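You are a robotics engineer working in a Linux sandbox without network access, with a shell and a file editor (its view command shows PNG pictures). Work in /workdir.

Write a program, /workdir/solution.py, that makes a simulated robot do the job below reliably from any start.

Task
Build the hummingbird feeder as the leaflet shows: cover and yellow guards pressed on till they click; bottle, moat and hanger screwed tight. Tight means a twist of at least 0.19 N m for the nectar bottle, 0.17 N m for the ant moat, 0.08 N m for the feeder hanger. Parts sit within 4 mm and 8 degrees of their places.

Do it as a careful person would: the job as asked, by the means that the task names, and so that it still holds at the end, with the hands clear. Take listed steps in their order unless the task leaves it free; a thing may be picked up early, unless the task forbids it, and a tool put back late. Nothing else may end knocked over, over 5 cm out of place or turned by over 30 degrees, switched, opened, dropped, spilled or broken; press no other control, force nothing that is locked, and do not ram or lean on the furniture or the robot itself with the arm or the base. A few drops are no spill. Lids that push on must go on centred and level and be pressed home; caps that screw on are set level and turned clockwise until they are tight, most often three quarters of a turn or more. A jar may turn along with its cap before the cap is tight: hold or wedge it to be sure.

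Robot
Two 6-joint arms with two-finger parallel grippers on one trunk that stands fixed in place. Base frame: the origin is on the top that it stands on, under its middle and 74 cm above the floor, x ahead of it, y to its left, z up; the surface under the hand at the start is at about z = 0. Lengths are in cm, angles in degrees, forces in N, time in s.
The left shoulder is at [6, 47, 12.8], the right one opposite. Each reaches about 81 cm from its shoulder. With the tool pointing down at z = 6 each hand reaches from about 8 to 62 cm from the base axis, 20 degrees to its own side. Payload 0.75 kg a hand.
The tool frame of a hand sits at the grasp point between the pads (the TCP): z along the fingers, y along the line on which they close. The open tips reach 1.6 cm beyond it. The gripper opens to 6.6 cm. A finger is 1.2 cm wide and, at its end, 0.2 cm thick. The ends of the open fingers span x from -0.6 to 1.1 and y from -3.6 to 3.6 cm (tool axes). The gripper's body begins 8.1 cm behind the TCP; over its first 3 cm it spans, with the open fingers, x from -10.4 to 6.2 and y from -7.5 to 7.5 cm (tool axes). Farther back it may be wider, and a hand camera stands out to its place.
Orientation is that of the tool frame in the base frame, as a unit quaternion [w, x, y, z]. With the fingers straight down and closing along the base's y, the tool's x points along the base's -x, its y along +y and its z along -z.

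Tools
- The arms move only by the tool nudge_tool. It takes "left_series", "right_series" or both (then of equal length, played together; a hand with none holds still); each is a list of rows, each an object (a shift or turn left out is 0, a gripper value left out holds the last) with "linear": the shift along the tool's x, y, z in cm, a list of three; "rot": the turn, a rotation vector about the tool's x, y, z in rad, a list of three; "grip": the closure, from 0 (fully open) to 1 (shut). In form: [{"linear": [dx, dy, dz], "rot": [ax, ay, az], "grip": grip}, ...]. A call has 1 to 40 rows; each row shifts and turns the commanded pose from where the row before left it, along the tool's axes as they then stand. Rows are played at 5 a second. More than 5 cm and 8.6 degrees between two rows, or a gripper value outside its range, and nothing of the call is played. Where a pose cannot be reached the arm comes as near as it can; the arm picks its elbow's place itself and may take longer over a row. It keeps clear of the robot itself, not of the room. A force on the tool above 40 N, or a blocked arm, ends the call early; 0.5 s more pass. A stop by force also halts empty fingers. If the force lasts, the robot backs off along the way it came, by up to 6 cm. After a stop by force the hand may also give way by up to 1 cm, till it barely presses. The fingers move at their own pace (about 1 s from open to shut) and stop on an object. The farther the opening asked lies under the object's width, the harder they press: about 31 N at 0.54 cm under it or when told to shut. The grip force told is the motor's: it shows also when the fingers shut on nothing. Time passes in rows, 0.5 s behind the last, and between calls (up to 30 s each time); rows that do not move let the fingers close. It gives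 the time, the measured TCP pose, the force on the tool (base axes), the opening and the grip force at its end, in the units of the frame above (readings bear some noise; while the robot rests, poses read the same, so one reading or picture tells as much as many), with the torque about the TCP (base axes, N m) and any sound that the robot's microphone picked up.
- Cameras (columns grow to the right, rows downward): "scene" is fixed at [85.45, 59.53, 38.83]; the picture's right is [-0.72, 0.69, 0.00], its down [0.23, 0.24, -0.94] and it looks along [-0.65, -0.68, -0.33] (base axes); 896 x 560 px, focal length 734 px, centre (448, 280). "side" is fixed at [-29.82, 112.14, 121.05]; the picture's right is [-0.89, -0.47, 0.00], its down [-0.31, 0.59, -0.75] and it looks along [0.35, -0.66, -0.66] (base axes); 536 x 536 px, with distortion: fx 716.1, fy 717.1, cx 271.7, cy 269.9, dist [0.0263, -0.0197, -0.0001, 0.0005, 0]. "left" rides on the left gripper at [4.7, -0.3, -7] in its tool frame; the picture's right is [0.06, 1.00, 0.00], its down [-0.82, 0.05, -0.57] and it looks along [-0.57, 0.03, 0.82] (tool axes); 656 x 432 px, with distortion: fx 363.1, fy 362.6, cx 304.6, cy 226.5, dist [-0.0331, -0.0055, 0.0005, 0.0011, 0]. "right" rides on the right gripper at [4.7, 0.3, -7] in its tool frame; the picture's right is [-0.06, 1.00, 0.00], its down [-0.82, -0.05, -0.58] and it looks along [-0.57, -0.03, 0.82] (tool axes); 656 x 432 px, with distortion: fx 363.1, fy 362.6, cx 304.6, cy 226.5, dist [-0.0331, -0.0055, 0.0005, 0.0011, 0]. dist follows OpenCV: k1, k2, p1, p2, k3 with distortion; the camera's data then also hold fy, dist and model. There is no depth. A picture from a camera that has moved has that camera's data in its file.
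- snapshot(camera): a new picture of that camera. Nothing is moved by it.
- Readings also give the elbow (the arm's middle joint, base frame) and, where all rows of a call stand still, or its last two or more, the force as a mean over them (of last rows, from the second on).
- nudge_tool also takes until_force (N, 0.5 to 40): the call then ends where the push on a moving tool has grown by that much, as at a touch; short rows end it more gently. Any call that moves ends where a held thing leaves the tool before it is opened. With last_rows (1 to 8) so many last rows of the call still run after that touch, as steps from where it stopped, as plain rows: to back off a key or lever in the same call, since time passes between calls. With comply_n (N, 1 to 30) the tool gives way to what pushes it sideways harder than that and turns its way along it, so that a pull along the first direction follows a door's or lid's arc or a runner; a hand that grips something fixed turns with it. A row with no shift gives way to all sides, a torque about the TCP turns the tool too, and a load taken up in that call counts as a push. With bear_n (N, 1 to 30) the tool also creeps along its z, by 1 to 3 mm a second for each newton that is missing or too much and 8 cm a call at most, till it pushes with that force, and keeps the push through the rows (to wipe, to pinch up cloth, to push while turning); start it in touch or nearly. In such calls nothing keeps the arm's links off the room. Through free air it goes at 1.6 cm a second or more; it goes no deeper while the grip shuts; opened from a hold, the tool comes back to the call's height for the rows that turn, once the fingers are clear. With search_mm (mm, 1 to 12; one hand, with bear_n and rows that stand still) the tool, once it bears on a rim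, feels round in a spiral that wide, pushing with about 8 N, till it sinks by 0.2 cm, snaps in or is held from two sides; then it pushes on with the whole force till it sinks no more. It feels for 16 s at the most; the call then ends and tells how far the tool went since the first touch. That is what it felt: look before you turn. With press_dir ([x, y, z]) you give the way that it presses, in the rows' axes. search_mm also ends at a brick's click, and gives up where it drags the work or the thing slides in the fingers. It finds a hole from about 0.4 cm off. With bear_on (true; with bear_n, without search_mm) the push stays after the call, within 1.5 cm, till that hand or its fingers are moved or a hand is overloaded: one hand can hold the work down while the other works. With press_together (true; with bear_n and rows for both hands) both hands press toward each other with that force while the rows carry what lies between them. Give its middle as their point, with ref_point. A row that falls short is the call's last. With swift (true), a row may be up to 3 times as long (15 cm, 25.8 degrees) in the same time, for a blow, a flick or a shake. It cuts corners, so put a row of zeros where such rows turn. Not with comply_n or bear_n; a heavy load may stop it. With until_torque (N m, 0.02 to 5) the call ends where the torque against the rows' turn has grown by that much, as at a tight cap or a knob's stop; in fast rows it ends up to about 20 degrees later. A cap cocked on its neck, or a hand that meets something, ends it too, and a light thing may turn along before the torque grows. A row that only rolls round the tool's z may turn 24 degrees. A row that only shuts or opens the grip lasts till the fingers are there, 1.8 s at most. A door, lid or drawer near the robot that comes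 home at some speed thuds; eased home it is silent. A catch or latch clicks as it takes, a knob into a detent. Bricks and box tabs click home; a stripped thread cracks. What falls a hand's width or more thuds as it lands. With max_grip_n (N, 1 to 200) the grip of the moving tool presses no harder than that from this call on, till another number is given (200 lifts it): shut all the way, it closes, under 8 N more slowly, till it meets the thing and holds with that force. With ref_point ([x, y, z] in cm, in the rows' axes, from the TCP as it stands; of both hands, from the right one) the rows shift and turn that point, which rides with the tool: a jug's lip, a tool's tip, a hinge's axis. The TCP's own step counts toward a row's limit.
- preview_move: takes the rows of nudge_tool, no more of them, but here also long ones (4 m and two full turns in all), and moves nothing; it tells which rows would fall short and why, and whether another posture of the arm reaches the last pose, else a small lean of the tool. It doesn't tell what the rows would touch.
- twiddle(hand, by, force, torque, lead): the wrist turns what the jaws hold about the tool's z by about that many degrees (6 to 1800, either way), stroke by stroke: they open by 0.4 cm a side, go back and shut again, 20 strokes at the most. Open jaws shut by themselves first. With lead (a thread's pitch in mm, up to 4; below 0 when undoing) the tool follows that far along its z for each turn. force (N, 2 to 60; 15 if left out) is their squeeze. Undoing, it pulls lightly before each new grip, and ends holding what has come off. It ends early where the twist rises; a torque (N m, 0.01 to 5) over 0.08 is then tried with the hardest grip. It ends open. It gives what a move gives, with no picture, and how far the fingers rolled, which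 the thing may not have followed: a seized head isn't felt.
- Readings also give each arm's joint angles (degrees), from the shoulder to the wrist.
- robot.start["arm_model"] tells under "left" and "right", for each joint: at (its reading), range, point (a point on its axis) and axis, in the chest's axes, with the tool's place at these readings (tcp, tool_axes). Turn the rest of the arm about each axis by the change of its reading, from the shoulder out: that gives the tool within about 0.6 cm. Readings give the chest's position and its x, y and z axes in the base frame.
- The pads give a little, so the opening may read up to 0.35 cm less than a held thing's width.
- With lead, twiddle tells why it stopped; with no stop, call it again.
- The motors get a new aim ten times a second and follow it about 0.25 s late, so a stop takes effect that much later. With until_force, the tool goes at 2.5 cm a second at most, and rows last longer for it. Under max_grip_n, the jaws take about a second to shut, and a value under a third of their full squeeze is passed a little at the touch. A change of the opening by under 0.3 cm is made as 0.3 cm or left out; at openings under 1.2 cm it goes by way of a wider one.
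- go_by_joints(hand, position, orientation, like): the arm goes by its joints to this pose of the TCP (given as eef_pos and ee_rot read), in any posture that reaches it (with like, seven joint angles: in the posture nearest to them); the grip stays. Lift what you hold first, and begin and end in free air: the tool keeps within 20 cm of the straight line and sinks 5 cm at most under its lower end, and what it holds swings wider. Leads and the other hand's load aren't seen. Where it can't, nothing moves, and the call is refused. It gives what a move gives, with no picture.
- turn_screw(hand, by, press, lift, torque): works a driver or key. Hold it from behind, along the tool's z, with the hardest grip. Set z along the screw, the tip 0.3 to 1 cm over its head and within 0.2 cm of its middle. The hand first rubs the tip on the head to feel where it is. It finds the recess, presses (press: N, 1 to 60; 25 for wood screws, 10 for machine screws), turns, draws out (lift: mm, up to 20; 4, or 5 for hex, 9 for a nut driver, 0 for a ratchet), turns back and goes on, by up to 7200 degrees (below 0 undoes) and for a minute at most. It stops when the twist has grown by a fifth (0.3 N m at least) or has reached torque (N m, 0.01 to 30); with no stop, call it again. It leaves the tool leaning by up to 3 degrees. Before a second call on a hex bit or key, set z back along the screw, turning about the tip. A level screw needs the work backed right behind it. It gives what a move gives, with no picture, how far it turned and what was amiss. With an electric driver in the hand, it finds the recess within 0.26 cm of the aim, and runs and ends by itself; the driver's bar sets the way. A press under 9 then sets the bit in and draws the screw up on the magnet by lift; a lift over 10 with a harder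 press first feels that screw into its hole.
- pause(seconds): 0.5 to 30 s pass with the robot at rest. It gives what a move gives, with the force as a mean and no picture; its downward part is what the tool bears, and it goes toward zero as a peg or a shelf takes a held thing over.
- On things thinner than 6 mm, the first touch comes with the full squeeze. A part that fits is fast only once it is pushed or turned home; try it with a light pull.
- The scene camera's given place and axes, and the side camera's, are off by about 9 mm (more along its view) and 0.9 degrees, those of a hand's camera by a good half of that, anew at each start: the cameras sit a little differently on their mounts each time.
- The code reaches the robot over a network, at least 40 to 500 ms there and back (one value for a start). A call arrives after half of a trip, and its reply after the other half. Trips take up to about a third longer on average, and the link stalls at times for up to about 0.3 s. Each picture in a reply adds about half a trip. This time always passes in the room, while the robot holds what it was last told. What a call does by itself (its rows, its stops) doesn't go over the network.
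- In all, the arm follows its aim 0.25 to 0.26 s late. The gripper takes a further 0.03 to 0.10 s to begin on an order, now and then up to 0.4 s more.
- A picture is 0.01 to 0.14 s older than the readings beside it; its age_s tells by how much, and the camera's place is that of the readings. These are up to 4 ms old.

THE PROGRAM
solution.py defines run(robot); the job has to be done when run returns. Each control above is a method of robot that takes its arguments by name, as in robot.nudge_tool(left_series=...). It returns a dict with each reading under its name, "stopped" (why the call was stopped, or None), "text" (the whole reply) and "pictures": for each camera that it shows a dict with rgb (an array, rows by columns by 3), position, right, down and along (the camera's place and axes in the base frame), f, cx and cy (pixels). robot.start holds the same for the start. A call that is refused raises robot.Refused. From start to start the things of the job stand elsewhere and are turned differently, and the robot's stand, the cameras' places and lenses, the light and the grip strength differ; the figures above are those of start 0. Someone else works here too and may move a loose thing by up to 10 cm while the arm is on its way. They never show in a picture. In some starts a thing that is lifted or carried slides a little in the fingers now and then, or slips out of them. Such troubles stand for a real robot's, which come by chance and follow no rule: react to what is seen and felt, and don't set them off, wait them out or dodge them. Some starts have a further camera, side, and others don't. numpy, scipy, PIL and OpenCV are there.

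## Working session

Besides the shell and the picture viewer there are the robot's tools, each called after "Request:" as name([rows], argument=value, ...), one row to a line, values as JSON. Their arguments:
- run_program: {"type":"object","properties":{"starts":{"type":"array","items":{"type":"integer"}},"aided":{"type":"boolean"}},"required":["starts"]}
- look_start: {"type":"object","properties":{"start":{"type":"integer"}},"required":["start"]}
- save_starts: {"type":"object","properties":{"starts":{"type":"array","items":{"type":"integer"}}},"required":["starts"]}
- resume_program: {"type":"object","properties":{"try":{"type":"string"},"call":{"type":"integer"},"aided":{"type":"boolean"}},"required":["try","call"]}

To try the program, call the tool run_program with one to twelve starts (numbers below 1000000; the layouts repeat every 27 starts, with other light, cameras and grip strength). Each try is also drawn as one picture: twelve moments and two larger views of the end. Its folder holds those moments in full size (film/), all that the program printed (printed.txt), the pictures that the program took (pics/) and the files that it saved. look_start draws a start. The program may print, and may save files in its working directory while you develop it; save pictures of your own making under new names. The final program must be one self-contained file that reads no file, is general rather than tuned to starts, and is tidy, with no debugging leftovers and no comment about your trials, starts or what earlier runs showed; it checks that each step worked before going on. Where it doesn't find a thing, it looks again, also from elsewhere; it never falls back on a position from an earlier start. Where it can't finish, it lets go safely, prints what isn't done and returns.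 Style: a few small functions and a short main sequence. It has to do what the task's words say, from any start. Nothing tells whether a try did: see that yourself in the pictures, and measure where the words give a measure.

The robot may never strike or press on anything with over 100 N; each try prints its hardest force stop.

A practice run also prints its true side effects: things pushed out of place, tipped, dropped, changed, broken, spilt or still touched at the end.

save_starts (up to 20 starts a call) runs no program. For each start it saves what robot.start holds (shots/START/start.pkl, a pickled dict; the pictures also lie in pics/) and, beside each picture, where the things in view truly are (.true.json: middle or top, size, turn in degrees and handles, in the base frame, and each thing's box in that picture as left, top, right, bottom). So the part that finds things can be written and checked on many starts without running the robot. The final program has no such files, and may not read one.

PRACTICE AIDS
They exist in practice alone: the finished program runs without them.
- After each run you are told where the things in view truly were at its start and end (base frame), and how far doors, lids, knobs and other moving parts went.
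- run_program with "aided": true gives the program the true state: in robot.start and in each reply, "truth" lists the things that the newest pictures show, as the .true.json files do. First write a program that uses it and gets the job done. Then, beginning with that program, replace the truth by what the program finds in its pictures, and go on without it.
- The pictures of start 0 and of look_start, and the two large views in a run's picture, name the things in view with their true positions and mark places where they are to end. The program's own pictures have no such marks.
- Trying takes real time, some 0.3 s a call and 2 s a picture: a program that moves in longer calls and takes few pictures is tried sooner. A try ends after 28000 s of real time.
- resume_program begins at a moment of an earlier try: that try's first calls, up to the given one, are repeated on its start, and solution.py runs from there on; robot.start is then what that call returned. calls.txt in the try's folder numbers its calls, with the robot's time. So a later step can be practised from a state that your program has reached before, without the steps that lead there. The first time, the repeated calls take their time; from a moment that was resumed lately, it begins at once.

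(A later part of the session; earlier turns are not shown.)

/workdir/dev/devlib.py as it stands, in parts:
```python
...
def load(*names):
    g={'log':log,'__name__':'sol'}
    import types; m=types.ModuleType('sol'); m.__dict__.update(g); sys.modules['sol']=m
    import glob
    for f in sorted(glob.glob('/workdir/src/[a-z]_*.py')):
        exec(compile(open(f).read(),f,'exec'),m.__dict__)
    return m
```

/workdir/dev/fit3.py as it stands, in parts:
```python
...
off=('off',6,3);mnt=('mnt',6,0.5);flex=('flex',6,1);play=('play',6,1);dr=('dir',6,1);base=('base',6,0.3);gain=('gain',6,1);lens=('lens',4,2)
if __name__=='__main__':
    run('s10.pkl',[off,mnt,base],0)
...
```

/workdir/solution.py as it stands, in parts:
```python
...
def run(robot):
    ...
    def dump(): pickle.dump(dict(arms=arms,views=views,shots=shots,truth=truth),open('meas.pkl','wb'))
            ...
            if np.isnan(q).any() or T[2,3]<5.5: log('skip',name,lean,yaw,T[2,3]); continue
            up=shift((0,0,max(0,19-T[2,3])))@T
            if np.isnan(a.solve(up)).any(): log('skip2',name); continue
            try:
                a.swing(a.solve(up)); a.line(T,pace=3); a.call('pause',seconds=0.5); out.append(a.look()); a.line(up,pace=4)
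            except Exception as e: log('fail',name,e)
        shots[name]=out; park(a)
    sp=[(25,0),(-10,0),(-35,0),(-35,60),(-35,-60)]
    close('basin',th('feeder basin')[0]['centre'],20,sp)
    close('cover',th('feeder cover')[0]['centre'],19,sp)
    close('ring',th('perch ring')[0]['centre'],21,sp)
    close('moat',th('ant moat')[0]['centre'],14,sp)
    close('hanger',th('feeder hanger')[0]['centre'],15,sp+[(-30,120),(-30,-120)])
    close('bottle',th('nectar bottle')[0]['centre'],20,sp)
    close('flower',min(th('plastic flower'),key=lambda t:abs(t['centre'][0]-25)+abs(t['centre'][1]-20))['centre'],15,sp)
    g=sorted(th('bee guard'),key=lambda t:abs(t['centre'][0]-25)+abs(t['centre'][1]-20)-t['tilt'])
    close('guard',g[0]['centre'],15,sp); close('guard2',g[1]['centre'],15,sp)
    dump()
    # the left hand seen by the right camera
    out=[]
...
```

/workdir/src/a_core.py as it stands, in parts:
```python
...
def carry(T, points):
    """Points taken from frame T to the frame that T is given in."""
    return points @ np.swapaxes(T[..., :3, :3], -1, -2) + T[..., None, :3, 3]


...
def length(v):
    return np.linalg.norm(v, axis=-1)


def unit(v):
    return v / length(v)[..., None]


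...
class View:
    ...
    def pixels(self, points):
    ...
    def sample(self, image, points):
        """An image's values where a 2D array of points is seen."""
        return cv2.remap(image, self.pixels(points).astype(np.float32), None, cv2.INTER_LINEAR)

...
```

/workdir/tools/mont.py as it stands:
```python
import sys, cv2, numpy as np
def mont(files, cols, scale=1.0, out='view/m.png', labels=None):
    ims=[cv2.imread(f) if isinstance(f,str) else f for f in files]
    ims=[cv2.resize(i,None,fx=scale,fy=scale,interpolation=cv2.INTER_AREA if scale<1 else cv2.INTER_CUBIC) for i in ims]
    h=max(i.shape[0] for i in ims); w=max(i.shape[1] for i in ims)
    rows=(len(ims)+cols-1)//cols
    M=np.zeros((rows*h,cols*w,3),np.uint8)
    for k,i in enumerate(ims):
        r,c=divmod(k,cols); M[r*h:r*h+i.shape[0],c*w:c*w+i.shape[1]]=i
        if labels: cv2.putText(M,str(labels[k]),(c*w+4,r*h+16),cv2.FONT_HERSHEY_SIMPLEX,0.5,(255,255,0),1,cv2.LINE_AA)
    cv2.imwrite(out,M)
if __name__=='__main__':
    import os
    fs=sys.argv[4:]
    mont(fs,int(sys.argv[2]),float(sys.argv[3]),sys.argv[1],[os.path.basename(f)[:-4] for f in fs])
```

```bash
cd /workdir; cut -c1-200 runs/006_start14/log.txt | head -60; grep -A2 calib runs/006_start6/log.txt | cut -c1-200; grep -c . runs/006_start6/log.txt; sed -n 1,8p runs/006_start14/calls.txt
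```

```text
calib 113 6997 0.82 [[ 0.47 -0.19  0.3   0.03  0.82 -1.52 -0.39  0.29  0.27 -0.11 -0.25  0.31  0.01 -0.1   0.16  0.05  0.2   0.  ]
 [ 0.42  0.58  0.33  0.14 -2.07  0.68 -0.1   0.13  0.78  0.06 -0.14  0.19 -0.01  0.1  -0.01 -0.01 -0.6   0.  ]]
calib 115 7092 0.82 [[ 0.47 -0.2   0.31  0.03  0.82 -1.59 -0.37  0.29  0.27 -0.11 -0.3   0.36  0.01 -0.1   0.16  0.05  0.2   0.  ]
 [ 0.43  0.6   0.35  0.14 -2.1   0.68 -0.09  0.12  0.78  0.04 -0.14  0.18 -0.01  0.1  -0.    0.01 -0.61  0.  ]]
t 59.70 69
swing [ 0.    0.07  0.04 -0.06 -0.18  0.07]
pause [-0.03  0.05  0.01 -0.   -0.28  0.07] [-1.3 -2.6 -0.3]
(0, 0, 0) [ 0.02  0.05  0.    0.04  0.13 -0.08] [ 0.01  0.03 -0.01] [-1.9 -2.  -1.3] [ 0.03  0.01 -0.06]
(0, 0, 0) [-0.    0.03 -0.01 -0.   -0.02 -0.09] [-0.01  0.02 -0.02] [-0.6 -0.5 -0.3] [0.04 0.01 0.01]
(0, 0, -3) [-0.07  0.04 -0.1   0.01 -0.53 -0.07] [-0.04  0.04 -0.06] [ 0.2 -0.2  1.3] [-0.01  0.06  0.  ]
(0, 0, -3) [ 0.13  0.06  0.07 -0.    0.24 -0.07] [0.09 0.06 0.06] [-1.6 -2.3 -0.9] [ 0.    0.04 -0.01]
(0.2, 0, -3) [-0.07  0.15  0.01 -0.05  0.08 -0.07] [-0.09  0.14 -0.01] [-1.9 -1.9 -0.8] [-0.04  0.06 -0.04]
(0.2, 0, -3) [-0.12  0.14  0.01 -0.05 -0.18 -0.07] [-0.11  0.13  0.01] [2.6 2.5 0.5] [-0.04  0.01 -0.05]
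(0.2, 0.2, -3) [ 0.08  0.01  0.   -0.05  0.08 -0.07] [0.06 0.01 0.02] [-1.6 -3.7 -0.6] [-0.01  0.01  0.06]
(0.2, 0.2, -3) [-0.01 -0.02 -0.09 -0.05  0.08 -0.08] [-0.03 -0.02 -0.1 ] [-1.9 -3.5 -0.3] [-0.01 -0.01  0.02]
(0, 0, -3) [-0.12 -0.07 -0.04  0.05 -0.12 -0.07] [-0.09 -0.06 -0.08] [ 2.2  2.8 -0.3] [0.01 0.03 0.03]
(0, 0, -3) [-0.   -0.04 -0.06  0.   -0.02  0.02] [ 0.02 -0.02 -0.04] [2.1 0.9 0.5] [-0.03 -0.01  0.04]
(0, 0, -5) [-0.02 -0.01 -0.08  0.06 -0.12 -0.07] [-0.01 -0.01 -0.05] [1.7 1.3 0.8] [-0.05  0.02  0.02]
(0, 0, 0) [ 0.12 -0.04  0.01  0.05 -0.12 -0.09] [ 0.1  -0.05 -0.13] [-0.4  0.6 -2. ] [0.07 0.   0.04]
(0.1, 0, 0) [ 0.13  0.06 -0.05  0.05  0.13 -0.09] [ 0.11  0.06 -0.06] [-1.9 -2.4 -1. ] [ 0.05 -0.01 -0.04]
(0.1, -0.1, 0) [ 0.01  0.1  -0.06  0.05  0.13 -0.09] [ 0.02  0.1  -0.05] [1.5 1.9 1.5] [-0.07 -0.02 -0.02]
(0, 0, 0) [ 0.01 -0.04 -0.05  0.05 -0.12 -0.09] [ 0.02 -0.03 -0.04] [0.2 0.9 0.6] [-0.02  0.    0.04]
skip2 cover
   REFUSED nudge_tool row 1 steps farther than a row can; nothing moved
fail cover row 1 steps farther than a row can; nothing moved
skip moat 25 0 8.36
   REFUSED nudge_tool row 1 steps farther than a row can; nothing moved
fail moat row 1 steps farther than a row can; nothing moved
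skip hanger 25 0 7.76
   REFUSED nudge_tool row 1 steps farther than a row can; nothing moved
fail hanger row 1 steps farther than a row can; nothing moved
skip hanger -30 120 6.02
skip hanger -30 -120 6.02
   REFUSED nudge_tool row 1 steps farther than a row can; nothing moved
fail flower row 1 steps farther than a row can; nothing moved
skip2 guard
   REFUSED nudge_tool row 1 steps farther than a row can; nothing moved
fail guard row 1 steps farther than a row can; nothing moved
skip guard -35 0 5.29
skip guard -35 60 5.29
skip guard -35 -60 5.29
skip guard2 -35 0 5.29
skip guard2 -35 60 5.29
skip guard2 -35 -60 5.29
calib 110 6343 0.84 [[-1.04  0.03  0.64  2.77  0.05 -2.56 -0.48  0.02 -0.79  0.53 -0.27 -0.31 -0.01 -0.1   0.04  0.06 -0.41 -0.  ]
 [-0.6   0.63 -0.19  1.23  2.78 -4.9  -0.32 -0.21 -1.41 -0.24 -0.09 -0.29  0.01  0.1  -0.1   0.28 -0.5  -0.  ]]
calib 117 6853 0.85 [[-1.05  0.02  0.62  2.78  0.05 -2.39 -0.49  0.02 -0.79  0.53 -0.2  -0.46 -0.01 -0.09  0.04  0.07 -0.41 -0.  ]
 [-0.6   0.62 -0.19  1.23  2.77 -4.8  -0.33 -0.22 -1.41 -0.24 -0.02 -0.37  0.01  0.09 -0.08  0.28 -0.5  -0.  ]]
t 61.47 69
45
1 1.8 s go_by_joints
2 3.5 s go_by_joints
3 4.5 s pause
4 4.6 s snapshot
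5 5.9 s go_by_joints
6 7.0 s pause
7 7.1 s snapshot
8 8.4 s go_by_joints
```

```bash
cd /workdir; cat > dev/ov.py <<'EOF'
import sys,pickle; sys.path.insert(0,'/workdir/dev'); sys.path.insert(0,'/workdir/tools')
import devlib; S=devlib.load()
from sol import *
from mont import mont
def crop(v,c,half,out=480,draw=None,gain=1.0):
    c=np.array(c,float); p=v.pixels(c); d=length(c-v.eye); r=363*half/d*1.1
    s=out/(2*r); M=np.array([[s,0,out/2-s*p[0]],[0,s,out/2-s*p[1]]])
    im=cv2.warpAffine(v.rgb[...,::-1],M,(out,out),flags=cv2.INTER_CUBIC)
    if gain!=1: im=np.clip(255*(im/255.)**(1/gain),0,255).astype(np.uint8)
    for pts,col in (draw(v) if draw else []):
        u=(v.pixels(pts)*s+M[:,2])
        for x,y in u:
            if 0<=x<out and 0<=y<out: cv2.circle(im,(int(x*16),int(y*16)),12,col,-1,cv2.LINE_AA,4)
    return im
def circle(r,z,n=60): a=np.linspace(0,2*np.pi,n,endpoint=False); return np.c_[r*np.cos(a),r*np.sin(a),np.full(n,z)]
def M_(s): return pickle.load(open(f'/workdir/runs/006_start{s}/meas.pkl','rb'))
def th(D,n): return [t for t in D['truth'] if t['name']==n]
EOF
cd dev; python3 - <<'EOF'
from ov import *
A=M_(14);B=M_(6)
print({k:len(v) for k,v in A['shots'].items()},{k:len(v) for k,v in B['shots'].items()})
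ims=[]
for D,n,c,h,ks in [(B,'guard',(17.5,27.3,.8),1.5,(0,-1)),(B,'guard2',(22.8,10.1,1.5),1.5,(0,-1)),(A,'guard2',(19,-2.2,.8),1.5,(0,-1)),(A,'guard',(16.4,19.8,.8),1.5,(0,)),(B,'flower',(22.5,21.2,1.5),2.3,(0,1,-1)),(A,'hanger',(40.9,-9.5,1.1),3,(0,1,-1)),(B,'moat',(42.2,19.7,2.7),3.5,(0,-1))]:
    for k in ks:
        if D['shots'][n]: ims.append(crop(D['shots'][n][k],c,h,380,gain=1.3))
mont(ims,5,1,'../view/m.png')
EOF
```

```text
{'basin': 5, 'cover': 4, 'ring': 5, 'moat': 4, 'hanger': 4, 'bottle': 5, 'flower': 5, 'guard': 1, 'guard2': 2, 'hand': 8, 'pole': 3} {'basin': 4, 'cover': 4, 'ring': 5, 'moat': 4, 'hanger': 7, 'bottle': 4, 'flower': 5, 'guard': 2, 'guard2': 5, 'hand': 8, 'pole': 3}
```

View /workdir/view/m.png

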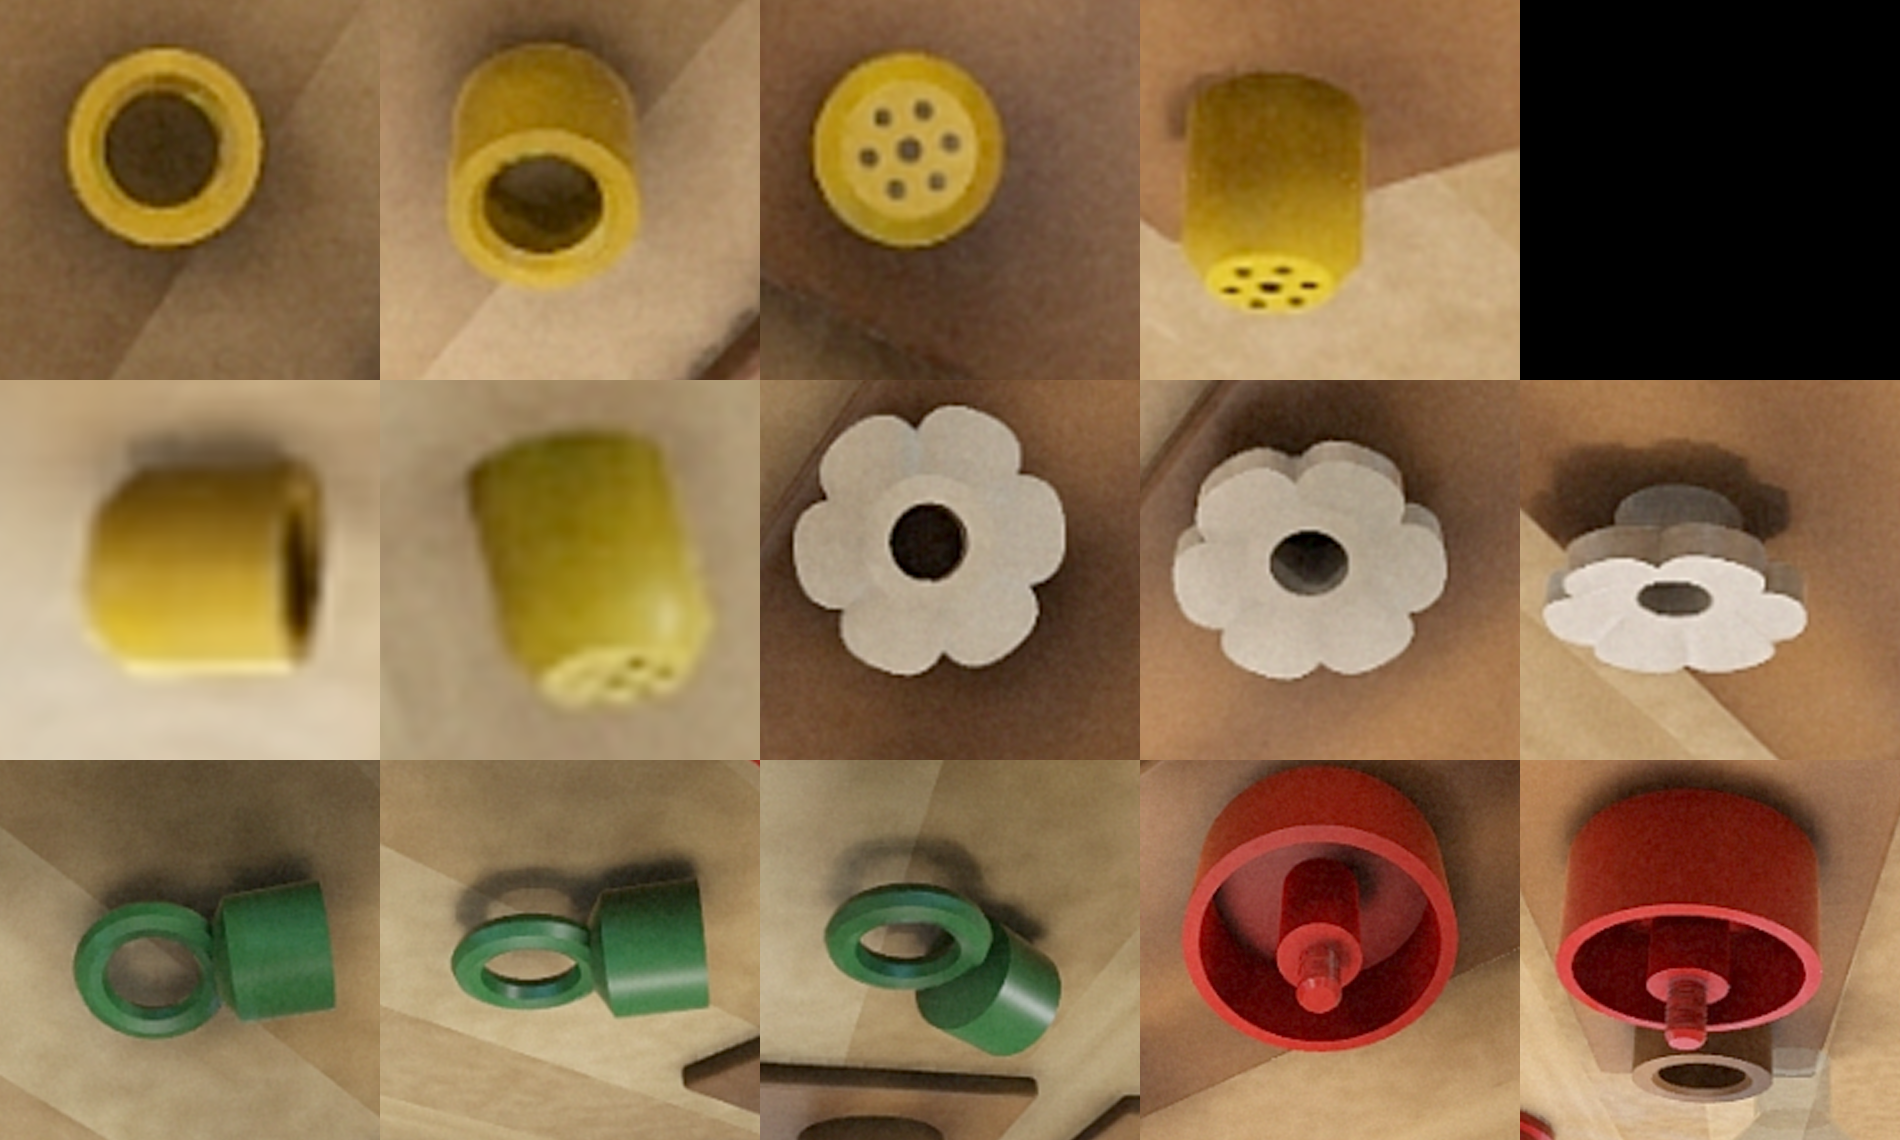

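```bash
cd /workdir/dev; cat > prof.py <<'EOF'
from ov import *
from scipy.optimize import minimize
def grads(v):
    if not hasattr(v,'g'):
        l=np.log(cv2.GaussianBlur(v.rgb,(0,0),0.7).astype(np.float32)+20)
        v.g=(cv2.Sobel(l,-1,1,0)/8,cv2.Sobel(l,-1,0,1)/8)
    return v.g
def score(vs,c,rs,zs,n=90):
    a=np.linspace(0,2*np.pi,n,endpoint=False); rr,zz=np.meshgrid(rs,zs); tot=0
    P=np.stack([c[0]+rr[...,None]*np.cos(a),c[1]+rr[...,None]*np.sin(a),c[2]+zz[...,None]+0*a],-1).reshape(-1,n,3)
    for v in vs:
        u=v.pixels(P).astype(np.float32); t=np.roll(u,1,1)-np.roll(u,-1,1); t=t/(length(t)[...,None]+1e-9)
        gx,gy=[cv2.remap(g,u,None,cv2.INTER_LINEAR) for g in grads(v)]
        nn=length(gx*t[...,1:]-gy*t[...,:1]); tt=length(gx*t[...,:1]+gy*t[...,1:])
        tot=tot+np.sqrt(np.maximum(nn-tt,0)).mean(1)
    return tot.reshape(rr.shape)/len(vs)
def centre(vs,c,r,z):
    best=max(((score(vs,(c[0]+dx,c[1]+dy,c[2]),r+np.arange(-.1,.11,.05),[z]).max(),dx,dy) for dx in np.arange(-.6,.61,.08) for dy in np.arange(-.6,.61,.08)))
    rs=r+np.arange(-.1,.11,.05); r=rs[score(vs,(c[0]+best[1],c[1]+best[2],c[2]),rs,[z]).argmax()]
    x0=np.array([c[0]+best[1],c[1]+best[2],r,z])
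    x=minimize(lambda x:-score(vs,(x[0],x[1],c[2]),[x[2]],[x[3]],200)[0,0],x0,method='Nelder-Mead',options=dict(initial_simplex=np.vstack([x0,x0+0.04*np.eye(4)]))).x
    return x
def peaks(vs,c,rr,zr,k=10):
    rs=np.arange(*rr,0.025); zs=np.arange(*zr,0.04); s=score(vs,c,rs,zs).astype(np.float32)
    pk=(s==cv2.dilate(s,np.ones((7,5)))); o=np.argsort(-s[pk])[:k]; i,j=np.nonzero(pk)
    return ' '.join(f'({rs[j[m]]:.2f},{zs[i[m]]:.2f}:{s[i[m],j[m]]:.2f})' for m in o)
def axial(v,c,rr,zr,ppc):
    d=np.array(c)-v.eye; h=unit(np.array([-d[1],d[0],0])); r=np.arange(-rr,rr,1/ppc); z=np.arange(zr[1],zr[0],-1/ppc)
    im=v.sample(np.ascontiguousarray(v.rgb[...,::-1]),np.array(c)+r[None,:,None]*h+z[:,None,None]*Z)
    im=(255*(im/255.)**.7).astype(np.uint8)
    for k in np.arange(np.ceil(zr[0]),zr[1]):
        y=int((zr[1]-k)*ppc); im[y,::4]=(255,255,0); cv2.putText(im,f'{k:.0f}',(2,y),0,.4,(255,255,255))
    for k in np.arange(-np.floor(rr),rr): im[::4,int((k+rr)*ppc)]=(255,255,0)
    return im
if __name__=='__main__':
  for s in (14,6):
    D=M_(s); C={}
    for n,tn,r,z,rr,zr in [('basin','feeder basin',5.7,3,(4.8,6.8),(-.2,3.3)),('cover','feeder cover',6.8,1,(1,7),(-.2,3.4)),('ring','perch ring',5.85,1.5,(5.5,8.8),(-.2,1.8)),('moat','ant moat',2.6,2.8,(.2,2.8),(-.2,4.3))]:
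        t=th(D,tn)[0]; c=[*t['centre'][:2],t['foot_top_z'][0]]; vs=D['shots'][n]
        if n=='cover': r,z=2.0,3.0
        x=centre(vs,c,r,z); print(s,n,'centre err',x[:2]-c[:2],x[2:]); c[:2]=x[:2]; C[n]=c
        print('    ',peaks(vs,c,rr,zr))
    pickle.dump(C,open(f'C{s}.pkl','wb'))
EOF
python3 prof.py
```

```text
14 basin centre err [0.16 0.2 ] [5.6  2.97]
     (5.38,3.00:0.58) (5.75,2.80:0.49) (5.60,2.96:0.43) (5.40,0.68:0.31) (6.48,0.68:0.30) (6.33,-0.20:0.29) (6.48,0.16:0.29) (6.63,0.12:0.29) (6.58,0.32:0.29) (5.50,2.56:0.28)
14 cover centre err [0.27 0.33] [1.89 2.97]
     (1.30,2.80:0.67) (1.52,3.00:0.49) (6.80,0.92:0.42) (6.47,1.16:0.42) (1.87,1.16:0.38) (1.75,2.84:0.37) (1.87,2.96:0.37) (1.85,3.20:0.27) (1.00,2.68:0.26) (1.90,2.48:0.24)
14 ring centre err [0.39 0.2 ] [5.82 1.46]
     (5.83,1.44:0.45) (8.08,1.00:0.43) (6.35,1.48:0.42) (6.25,-0.16:0.39) (8.50,0.96:0.38) (8.00,0.64:0.37) (8.60,0.80:0.36) (8.20,0.56:0.36) (8.80,0.20:0.35) (8.28,1.08:0.34)
14 moat centre err [-0.23  0.36] [2.51 2.83]
     (2.42,2.60:0.44) (2.25,2.72:0.44) (2.50,2.84:0.34) (0.82,2.92:0.30) (0.70,2.84:0.28) (0.40,4.08:0.25) (0.30,1.28:0.22) (0.25,0.96:0.21) (1.27,3.16:0.21) (0.72,0.64:0.21)
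6 basin centre err [-0.68  0.01] [5.49 2.97]
     (5.50,2.96:0.53) (5.73,2.84:0.52) (5.63,0.60:0.37) (6.55,0.12:0.34) (6.35,-0.12:0.30) (6.10,0.32:0.27) (6.45,0.68:0.26) (6.78,2.40:0.25) (5.85,0.84:0.23) (6.75,1.76:0.19)
6 cover centre err [-0.61  0.01] [1.91 3.01]
     (1.27,2.84:0.63) (6.80,0.92:0.41) (1.52,3.04:0.40) (1.90,3.00:0.38) (1.92,1.24:0.38) (6.47,1.20:0.37) (1.75,3.20:0.31) (6.90,0.16:0.26) (1.82,2.52:0.23) (1.90,2.48:0.22)
6 ring centre err [-0.63  0.09] [5.82 1.45]
     (5.83,1.44:0.50) (8.10,0.96:0.46) (6.35,1.48:0.43) (6.25,-0.16:0.42) (8.50,0.92:0.41) (8.80,0.20:0.41) (8.63,0.76:0.39) (8.20,0.60:0.39) (8.30,0.44:0.37) (8.00,0.72:0.37)
6 moat centre err [-0.4   0.32] [2.51 2.79]
     (2.22,2.80:0.40) (2.37,2.68:0.39) (2.02,2.88:0.28) (0.82,3.00:0.26) (0.57,2.84:0.25) (0.30,4.16:0.24) (1.10,3.28:0.22) (2.70,-0.04:0.21) (2.55,-0.16:0.21) (2.47,-0.20:0.21)
```

```bash
cd /workdir/dev; python3 - <<'EOF'
from prof import *
D=M_(14); C=pickle.load(open('C14.pkl','rb')); B=M_(6); CB=pickle.load(open('C6.pkl','rb'))
ims=[]
for n,k,rr in(('basin',2,7.2),('cover',-1,7.2),('ring',2,9)):
    ims.append(axial(D['shots'][n][k],C[n],rr,(-2,5.5),62 if n!='ring' else 50))
ims.append(np.hstack([axial(D['shots']['moat'][-1],C['moat'],3.2,(-1.5,5.5),66),axial(D['shots']['moat'][1],C['moat'],3.2,(-1.5,5.5),66)]))
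ims+= [np.hstack([crop(v,(45-.6,9,7.4),7.5,450,gain=1.2) for v in B['shots']['bottle'][1:3]]),np.hstack([crop(v,(30.8,35.2,2.7),7,450,gain=1.2) for v in D['shots']['bottle'][0:3:2]])]
mont(ims,2,1,'../view/m.png')
EOF
```

```text
Traceback (most recent call last):
  File "<stdin>", line 5, in <module>
  File "/workdir/dev/prof.py", line 32, in axial
    y=int((zr[1]-k)*ppc); im[y,::4]=(255,255,0); cv2.putText(im,f'{k:.0f}',(2,y),0,.4,(255,255,255))
                          ~~^^^^^^^
IndexError: index 465 is out of bounds for axis 0 with size 465
```

View /workdir/view/m.png

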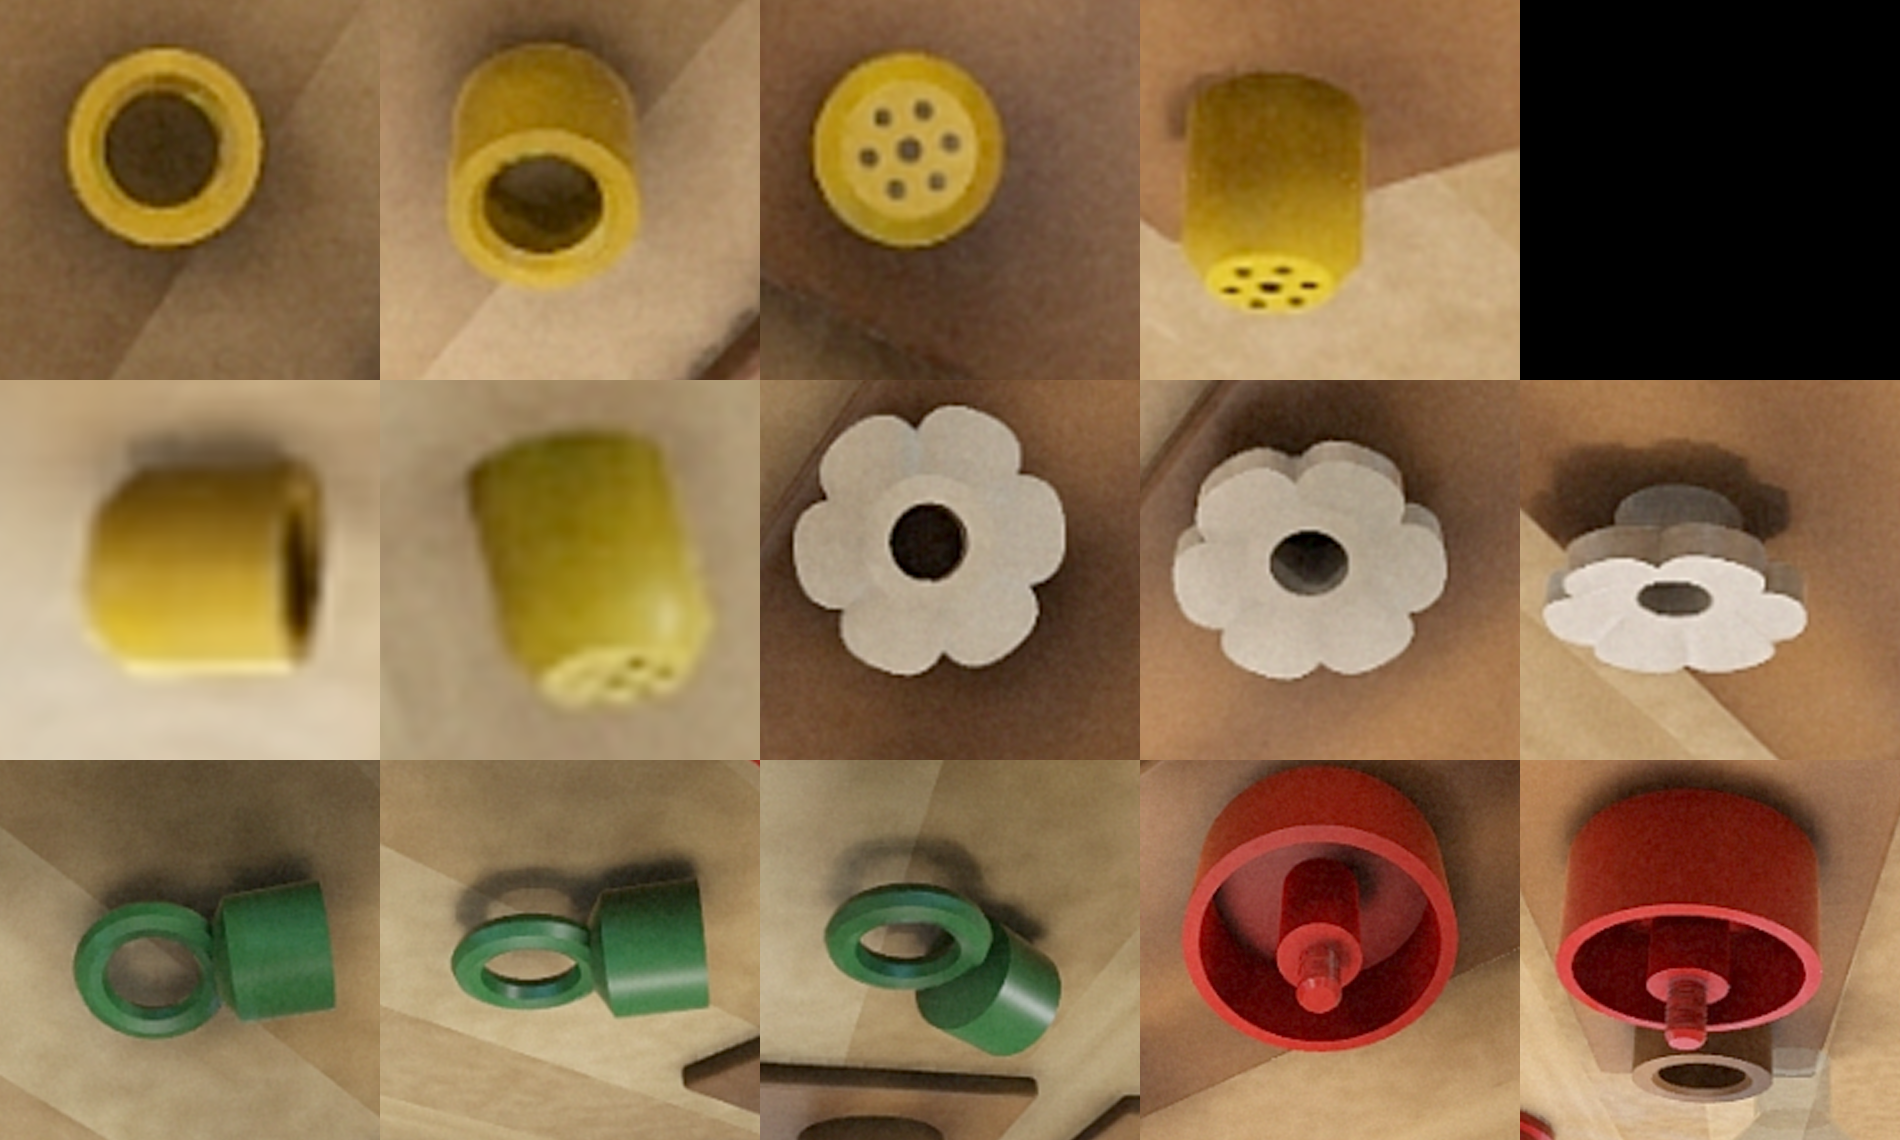

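```bash
cd /workdir/dev; rm ../view/m.png; sed -i 's/np.arange(np.ceil(zr\[0\]),zr\[1\])/np.arange(np.ceil(zr[0]+.01),zr[1])/' prof.py; python3 - <<'EOF'
from prof import *
D=M_(14); C=pickle.load(open('C14.pkl','rb')); B=M_(6); CB=pickle.load(open('C6.pkl','rb'))
ims=[]
for n,k,rr in(('basin',2,7.2),('cover',-1,7.2),('ring',2,9)):
    ims.append(axial(D['shots'][n][k],C[n],rr,(-2,5.5),62 if n!='ring' else 50))
ims.append(np.hstack([axial(D['shots']['moat'][-1],C['moat'],3.2,(-1.5,5.5),66),axial(D['shots']['moat'][1],C['moat'],3.2,(-1.5,5.5),66)]))
ims+= [np.hstack([crop(v,(45-.6,9,7.4),7.5,450,gain=1.2) for v in B['shots']['bottle'][1:3]]),np.hstack([crop(v,(30.8,35.2,2.7),7,450,gain=1.2) for v in D['shots']['bottle'][0:3:2]])]
mont(ims,2,1,'../view/m.png')
EOF
```

```text
(no output)
```

View /workdir/view/m.png

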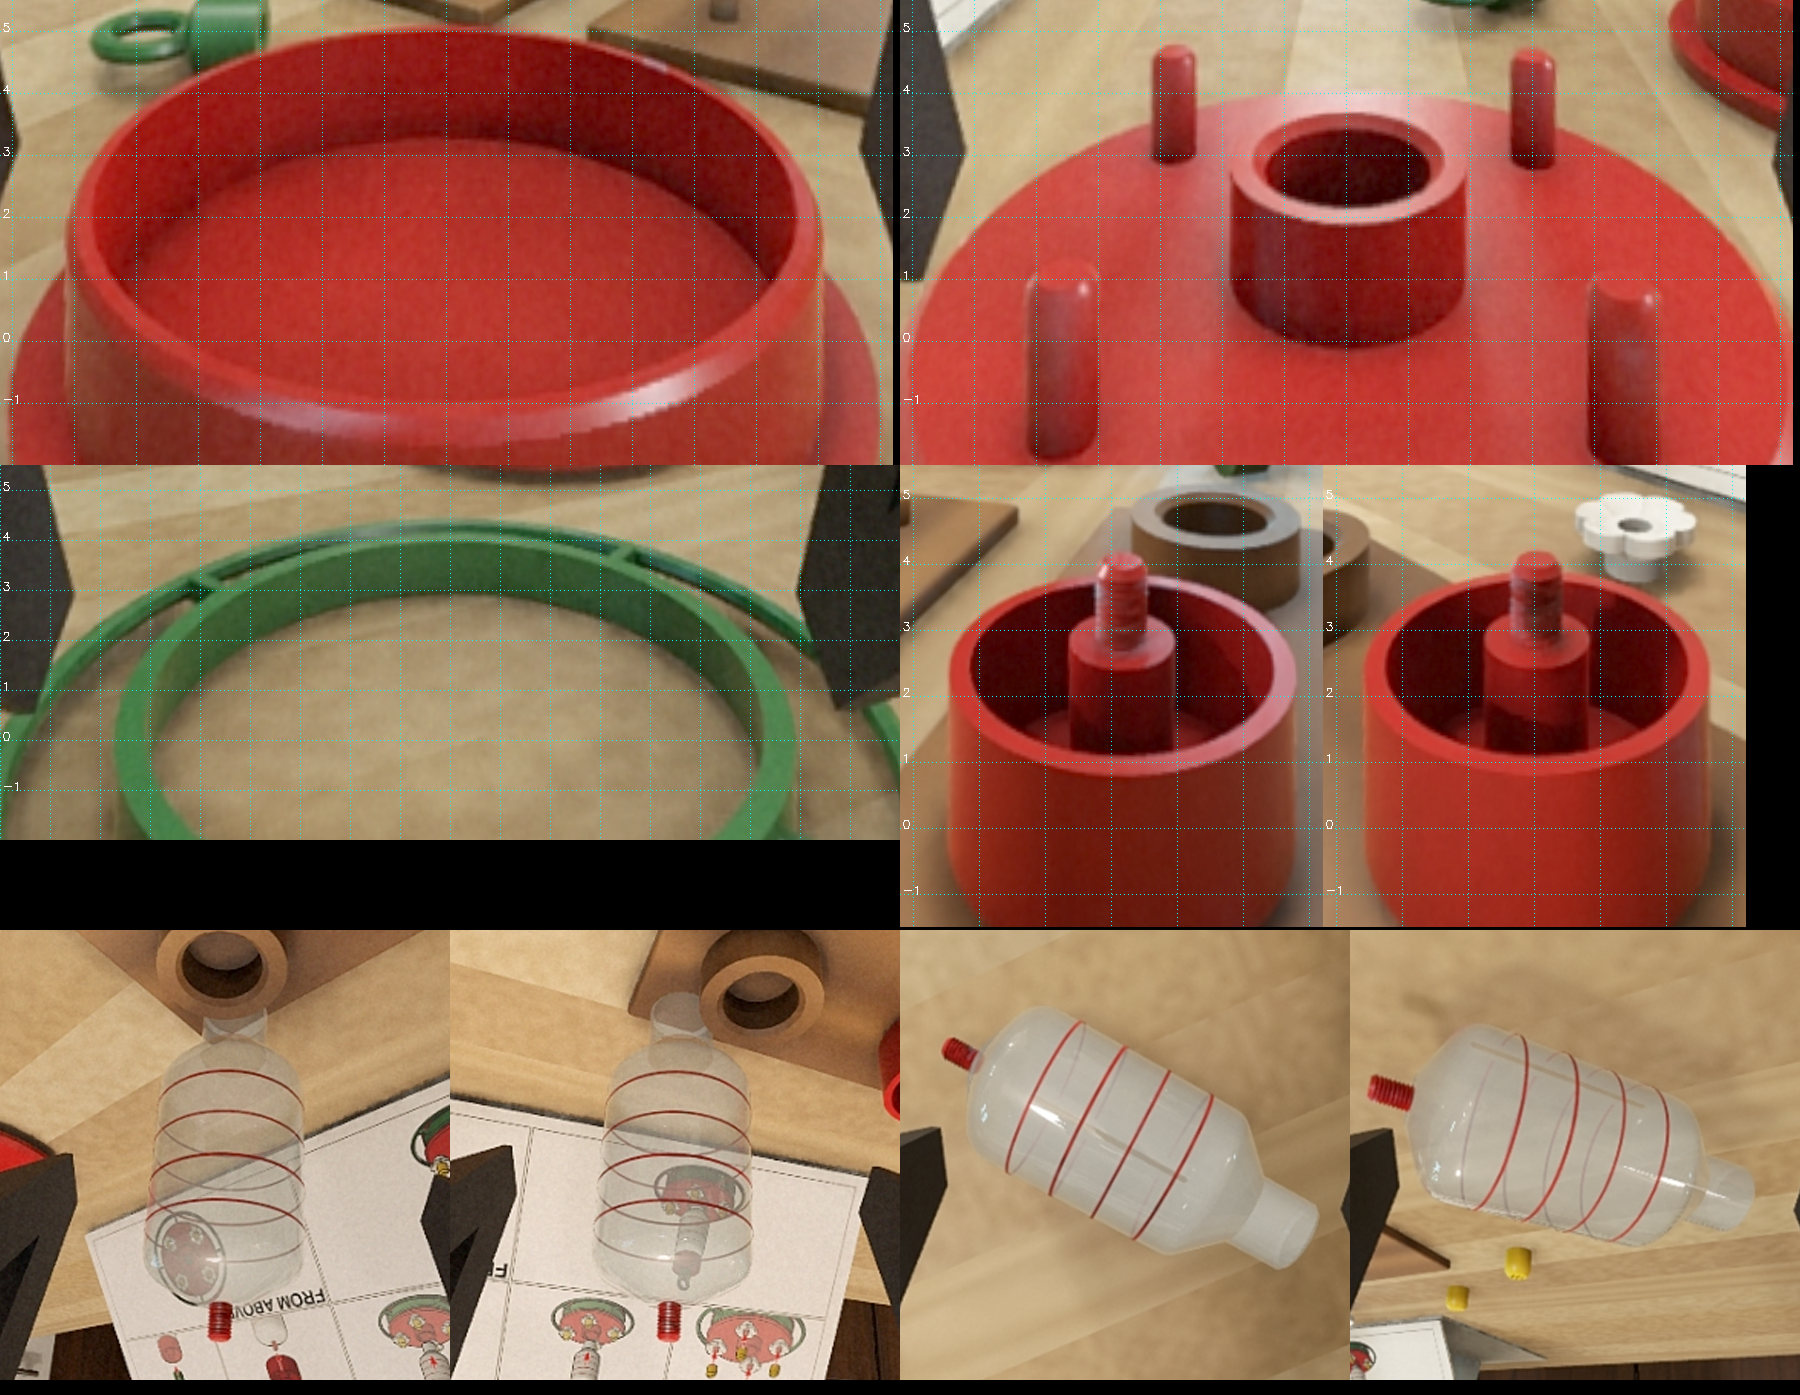

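```bash
cd /workdir/dev; rm ../view/m.png; python3 - <<'EOF'
from prof import *
D=M_(14)
def plane(v,T,ax,ur,wr,ppc,off=0):
    u=np.arange(*ur,1/ppc); w=np.arange(*wr,1/ppc); o=(Y if ax==0 else X)*off
    P=u[None,:,None]*np.eye(3)[ax]+w[:,None,None]*Z+o
    im=v.sample(np.ascontiguousarray(v.rgb[...,::-1]),carry(T,P)); im=(255*(im/255.)**.55).astype(np.uint8)
    for k in range(int(wr[0])+1,int(wr[1]),2):
        y=int((k-wr[0])*ppc); im[y,::4]=(255,255,0); cv2.putText(im,f'{k}',(2,y),0,.4,(0,0,255))
    for k in range(int(ur[0])+1,int(ur[1]),2): x=int((k-ur[0])*ppc); im[::4,x]=(255,255,0); cv2.putText(im,f'{k}',(x,10),0,.4,(0,0,255))
    return im
ims=[]
for k in (0,2,3,4,6):
    T,gap,v,vl=D['shots']['hand'][k]; e=carry(inv(T),v.eye[None])[0]; print(k,gap,e)
    ax=1 if abs(e[0])>abs(e[1]) else 0
    ims.append(plane(v,T,ax,(-15,11),(-21,4),22))
ims.append(cv2.resize(D['shots']['pole'][1].rgb[...,::-1],None,fx=.87,fy=.87))
mont(ims,3,1,'../view/m.png')
EOF
```

```text
0 6.61 [-28.77 -27.08  -5.36]
2 6.61 [ 27.09 -28.76  -5.1 ]
3 0.0 [ 26.93 -28.98  -5.21]
4 6.61 [-26.93  28.94  -5.05]
6 6.61 [36.28 15.75 -5.02]
```

View /workdir/view/m.png

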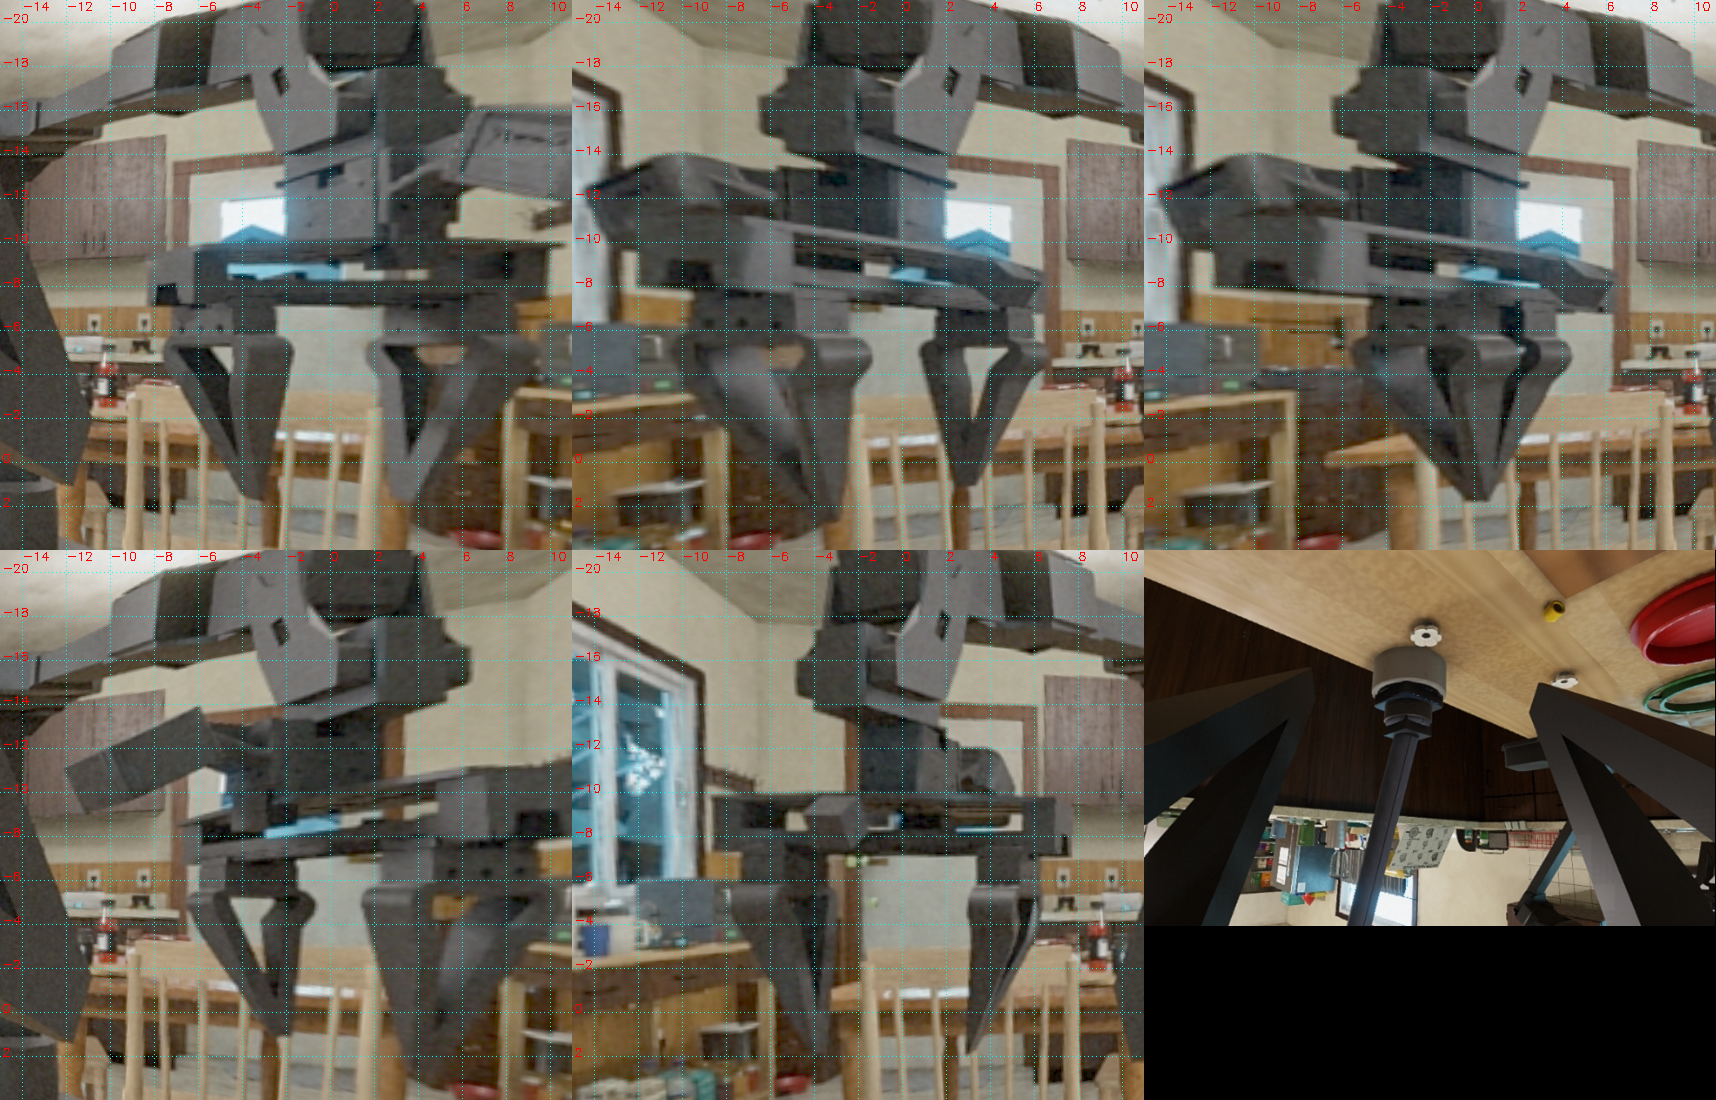

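```bash
cd /workdir/dev; rm ../view/m.png; python3 - <<'EOF'
from prof import *
import itertools
D=M_(14);B=M_(6)
def box(x,y,z): return np.array(list(itertools.product(x,y,z)),float)
def pieces(gap):
    out=[]
    for s in(1,-1):
        f=np.vstack([box((-.6,.6),(0,.2),(1.6,)),box((-2.8,2.8),(0,1.0),(-4.9,)),box((-1.3,1.3),(3.3,),(-4.9,)),box((-2,2),(0,3.3),(-7.5,))]); f[:,1]=s*(f[:,1]+gap/2); out.append(f)
    out+=[box((-3,3),(-7.5,7.5),(-7.8,-10.5)),box((3,6.2),(-1,1),(-7.6,-9.8)),box((-10.6,-5),(-2.3,2.3),(-9.2,-13.8)),box((-3.2,3.2),(-3.2,3.2),(-10.5,-22))]
    return out
def drawh(v,T,gap,sc,ps=None):
    im=cv2.resize((255*(v.rgb[...,::-1]/255.)**.55).astype(np.uint8),None,fx=sc,fy=sc,interpolation=cv2.INTER_CUBIC)
    for p in (ps or pieces(gap)):
        u=(v.pixels(carry(T,p))+.5)*sc-.5; cv2.polylines(im,[cv2.convexHull(u.astype(np.int32))],True,(0,255,255),1)
    return im
ims=[]
for k in (0,3,4,6):
    T,gap,v,vl=D['shots']['hand'][k]; c=(v.pixels(carry(T,np.array([[0,0,-9.]]))[0])*1.9).astype(int)
    ims.append(drawh(v,T,gap,1.9)[max(0,c[1]-260):c[1]+260,max(0,c[0]-280):c[0]+280][::-1,::-1].copy())
mont(ims,4,.85,'../view/m.png')
ims=[]
for E,k in((D,0),(B,0),(D,1)):
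    T,gap,v,vl=E['shots']['hand'][k]
    ps=[np.vstack([box((-.6,.6),(s*gap/2,),(1.6,)),box((-1.6,1.6),(s*gap/2,),(-1.5,))]) for s in(1,-1)]
    im=drawh(vl,T,gap,1.45,ps)[130:500,100:730]; ims.append(im)
a=cv2.imread('../view/m.png'); b=np.hstack(ims); W=max(a.shape[1],b.shape[1]); pad=lambda i:np.pad(i,((0,0),(0,W-i.shape[1]),(0,0)))
ims=[]
for E,k in((D,0),(D,2),(B,1)):
    v=E['shots']['pole'][k]; ps=[np.vstack([circle(4.3,0),circle(4.3,3.5)]),np.vstack([circle(3.5,3.5),circle(2.5,11)]),np.vstack([circle(1.6,11),circle(1.6,40)-[5,0,0]])]
    ims.append(drawh(v,np.eye(4),0,.95,ps))
cv2.imwrite('../view/m.png',np.vstack([pad(a),pad(b),pad(np.hstack(ims))]))
EOF
```

```text
(no output)
```

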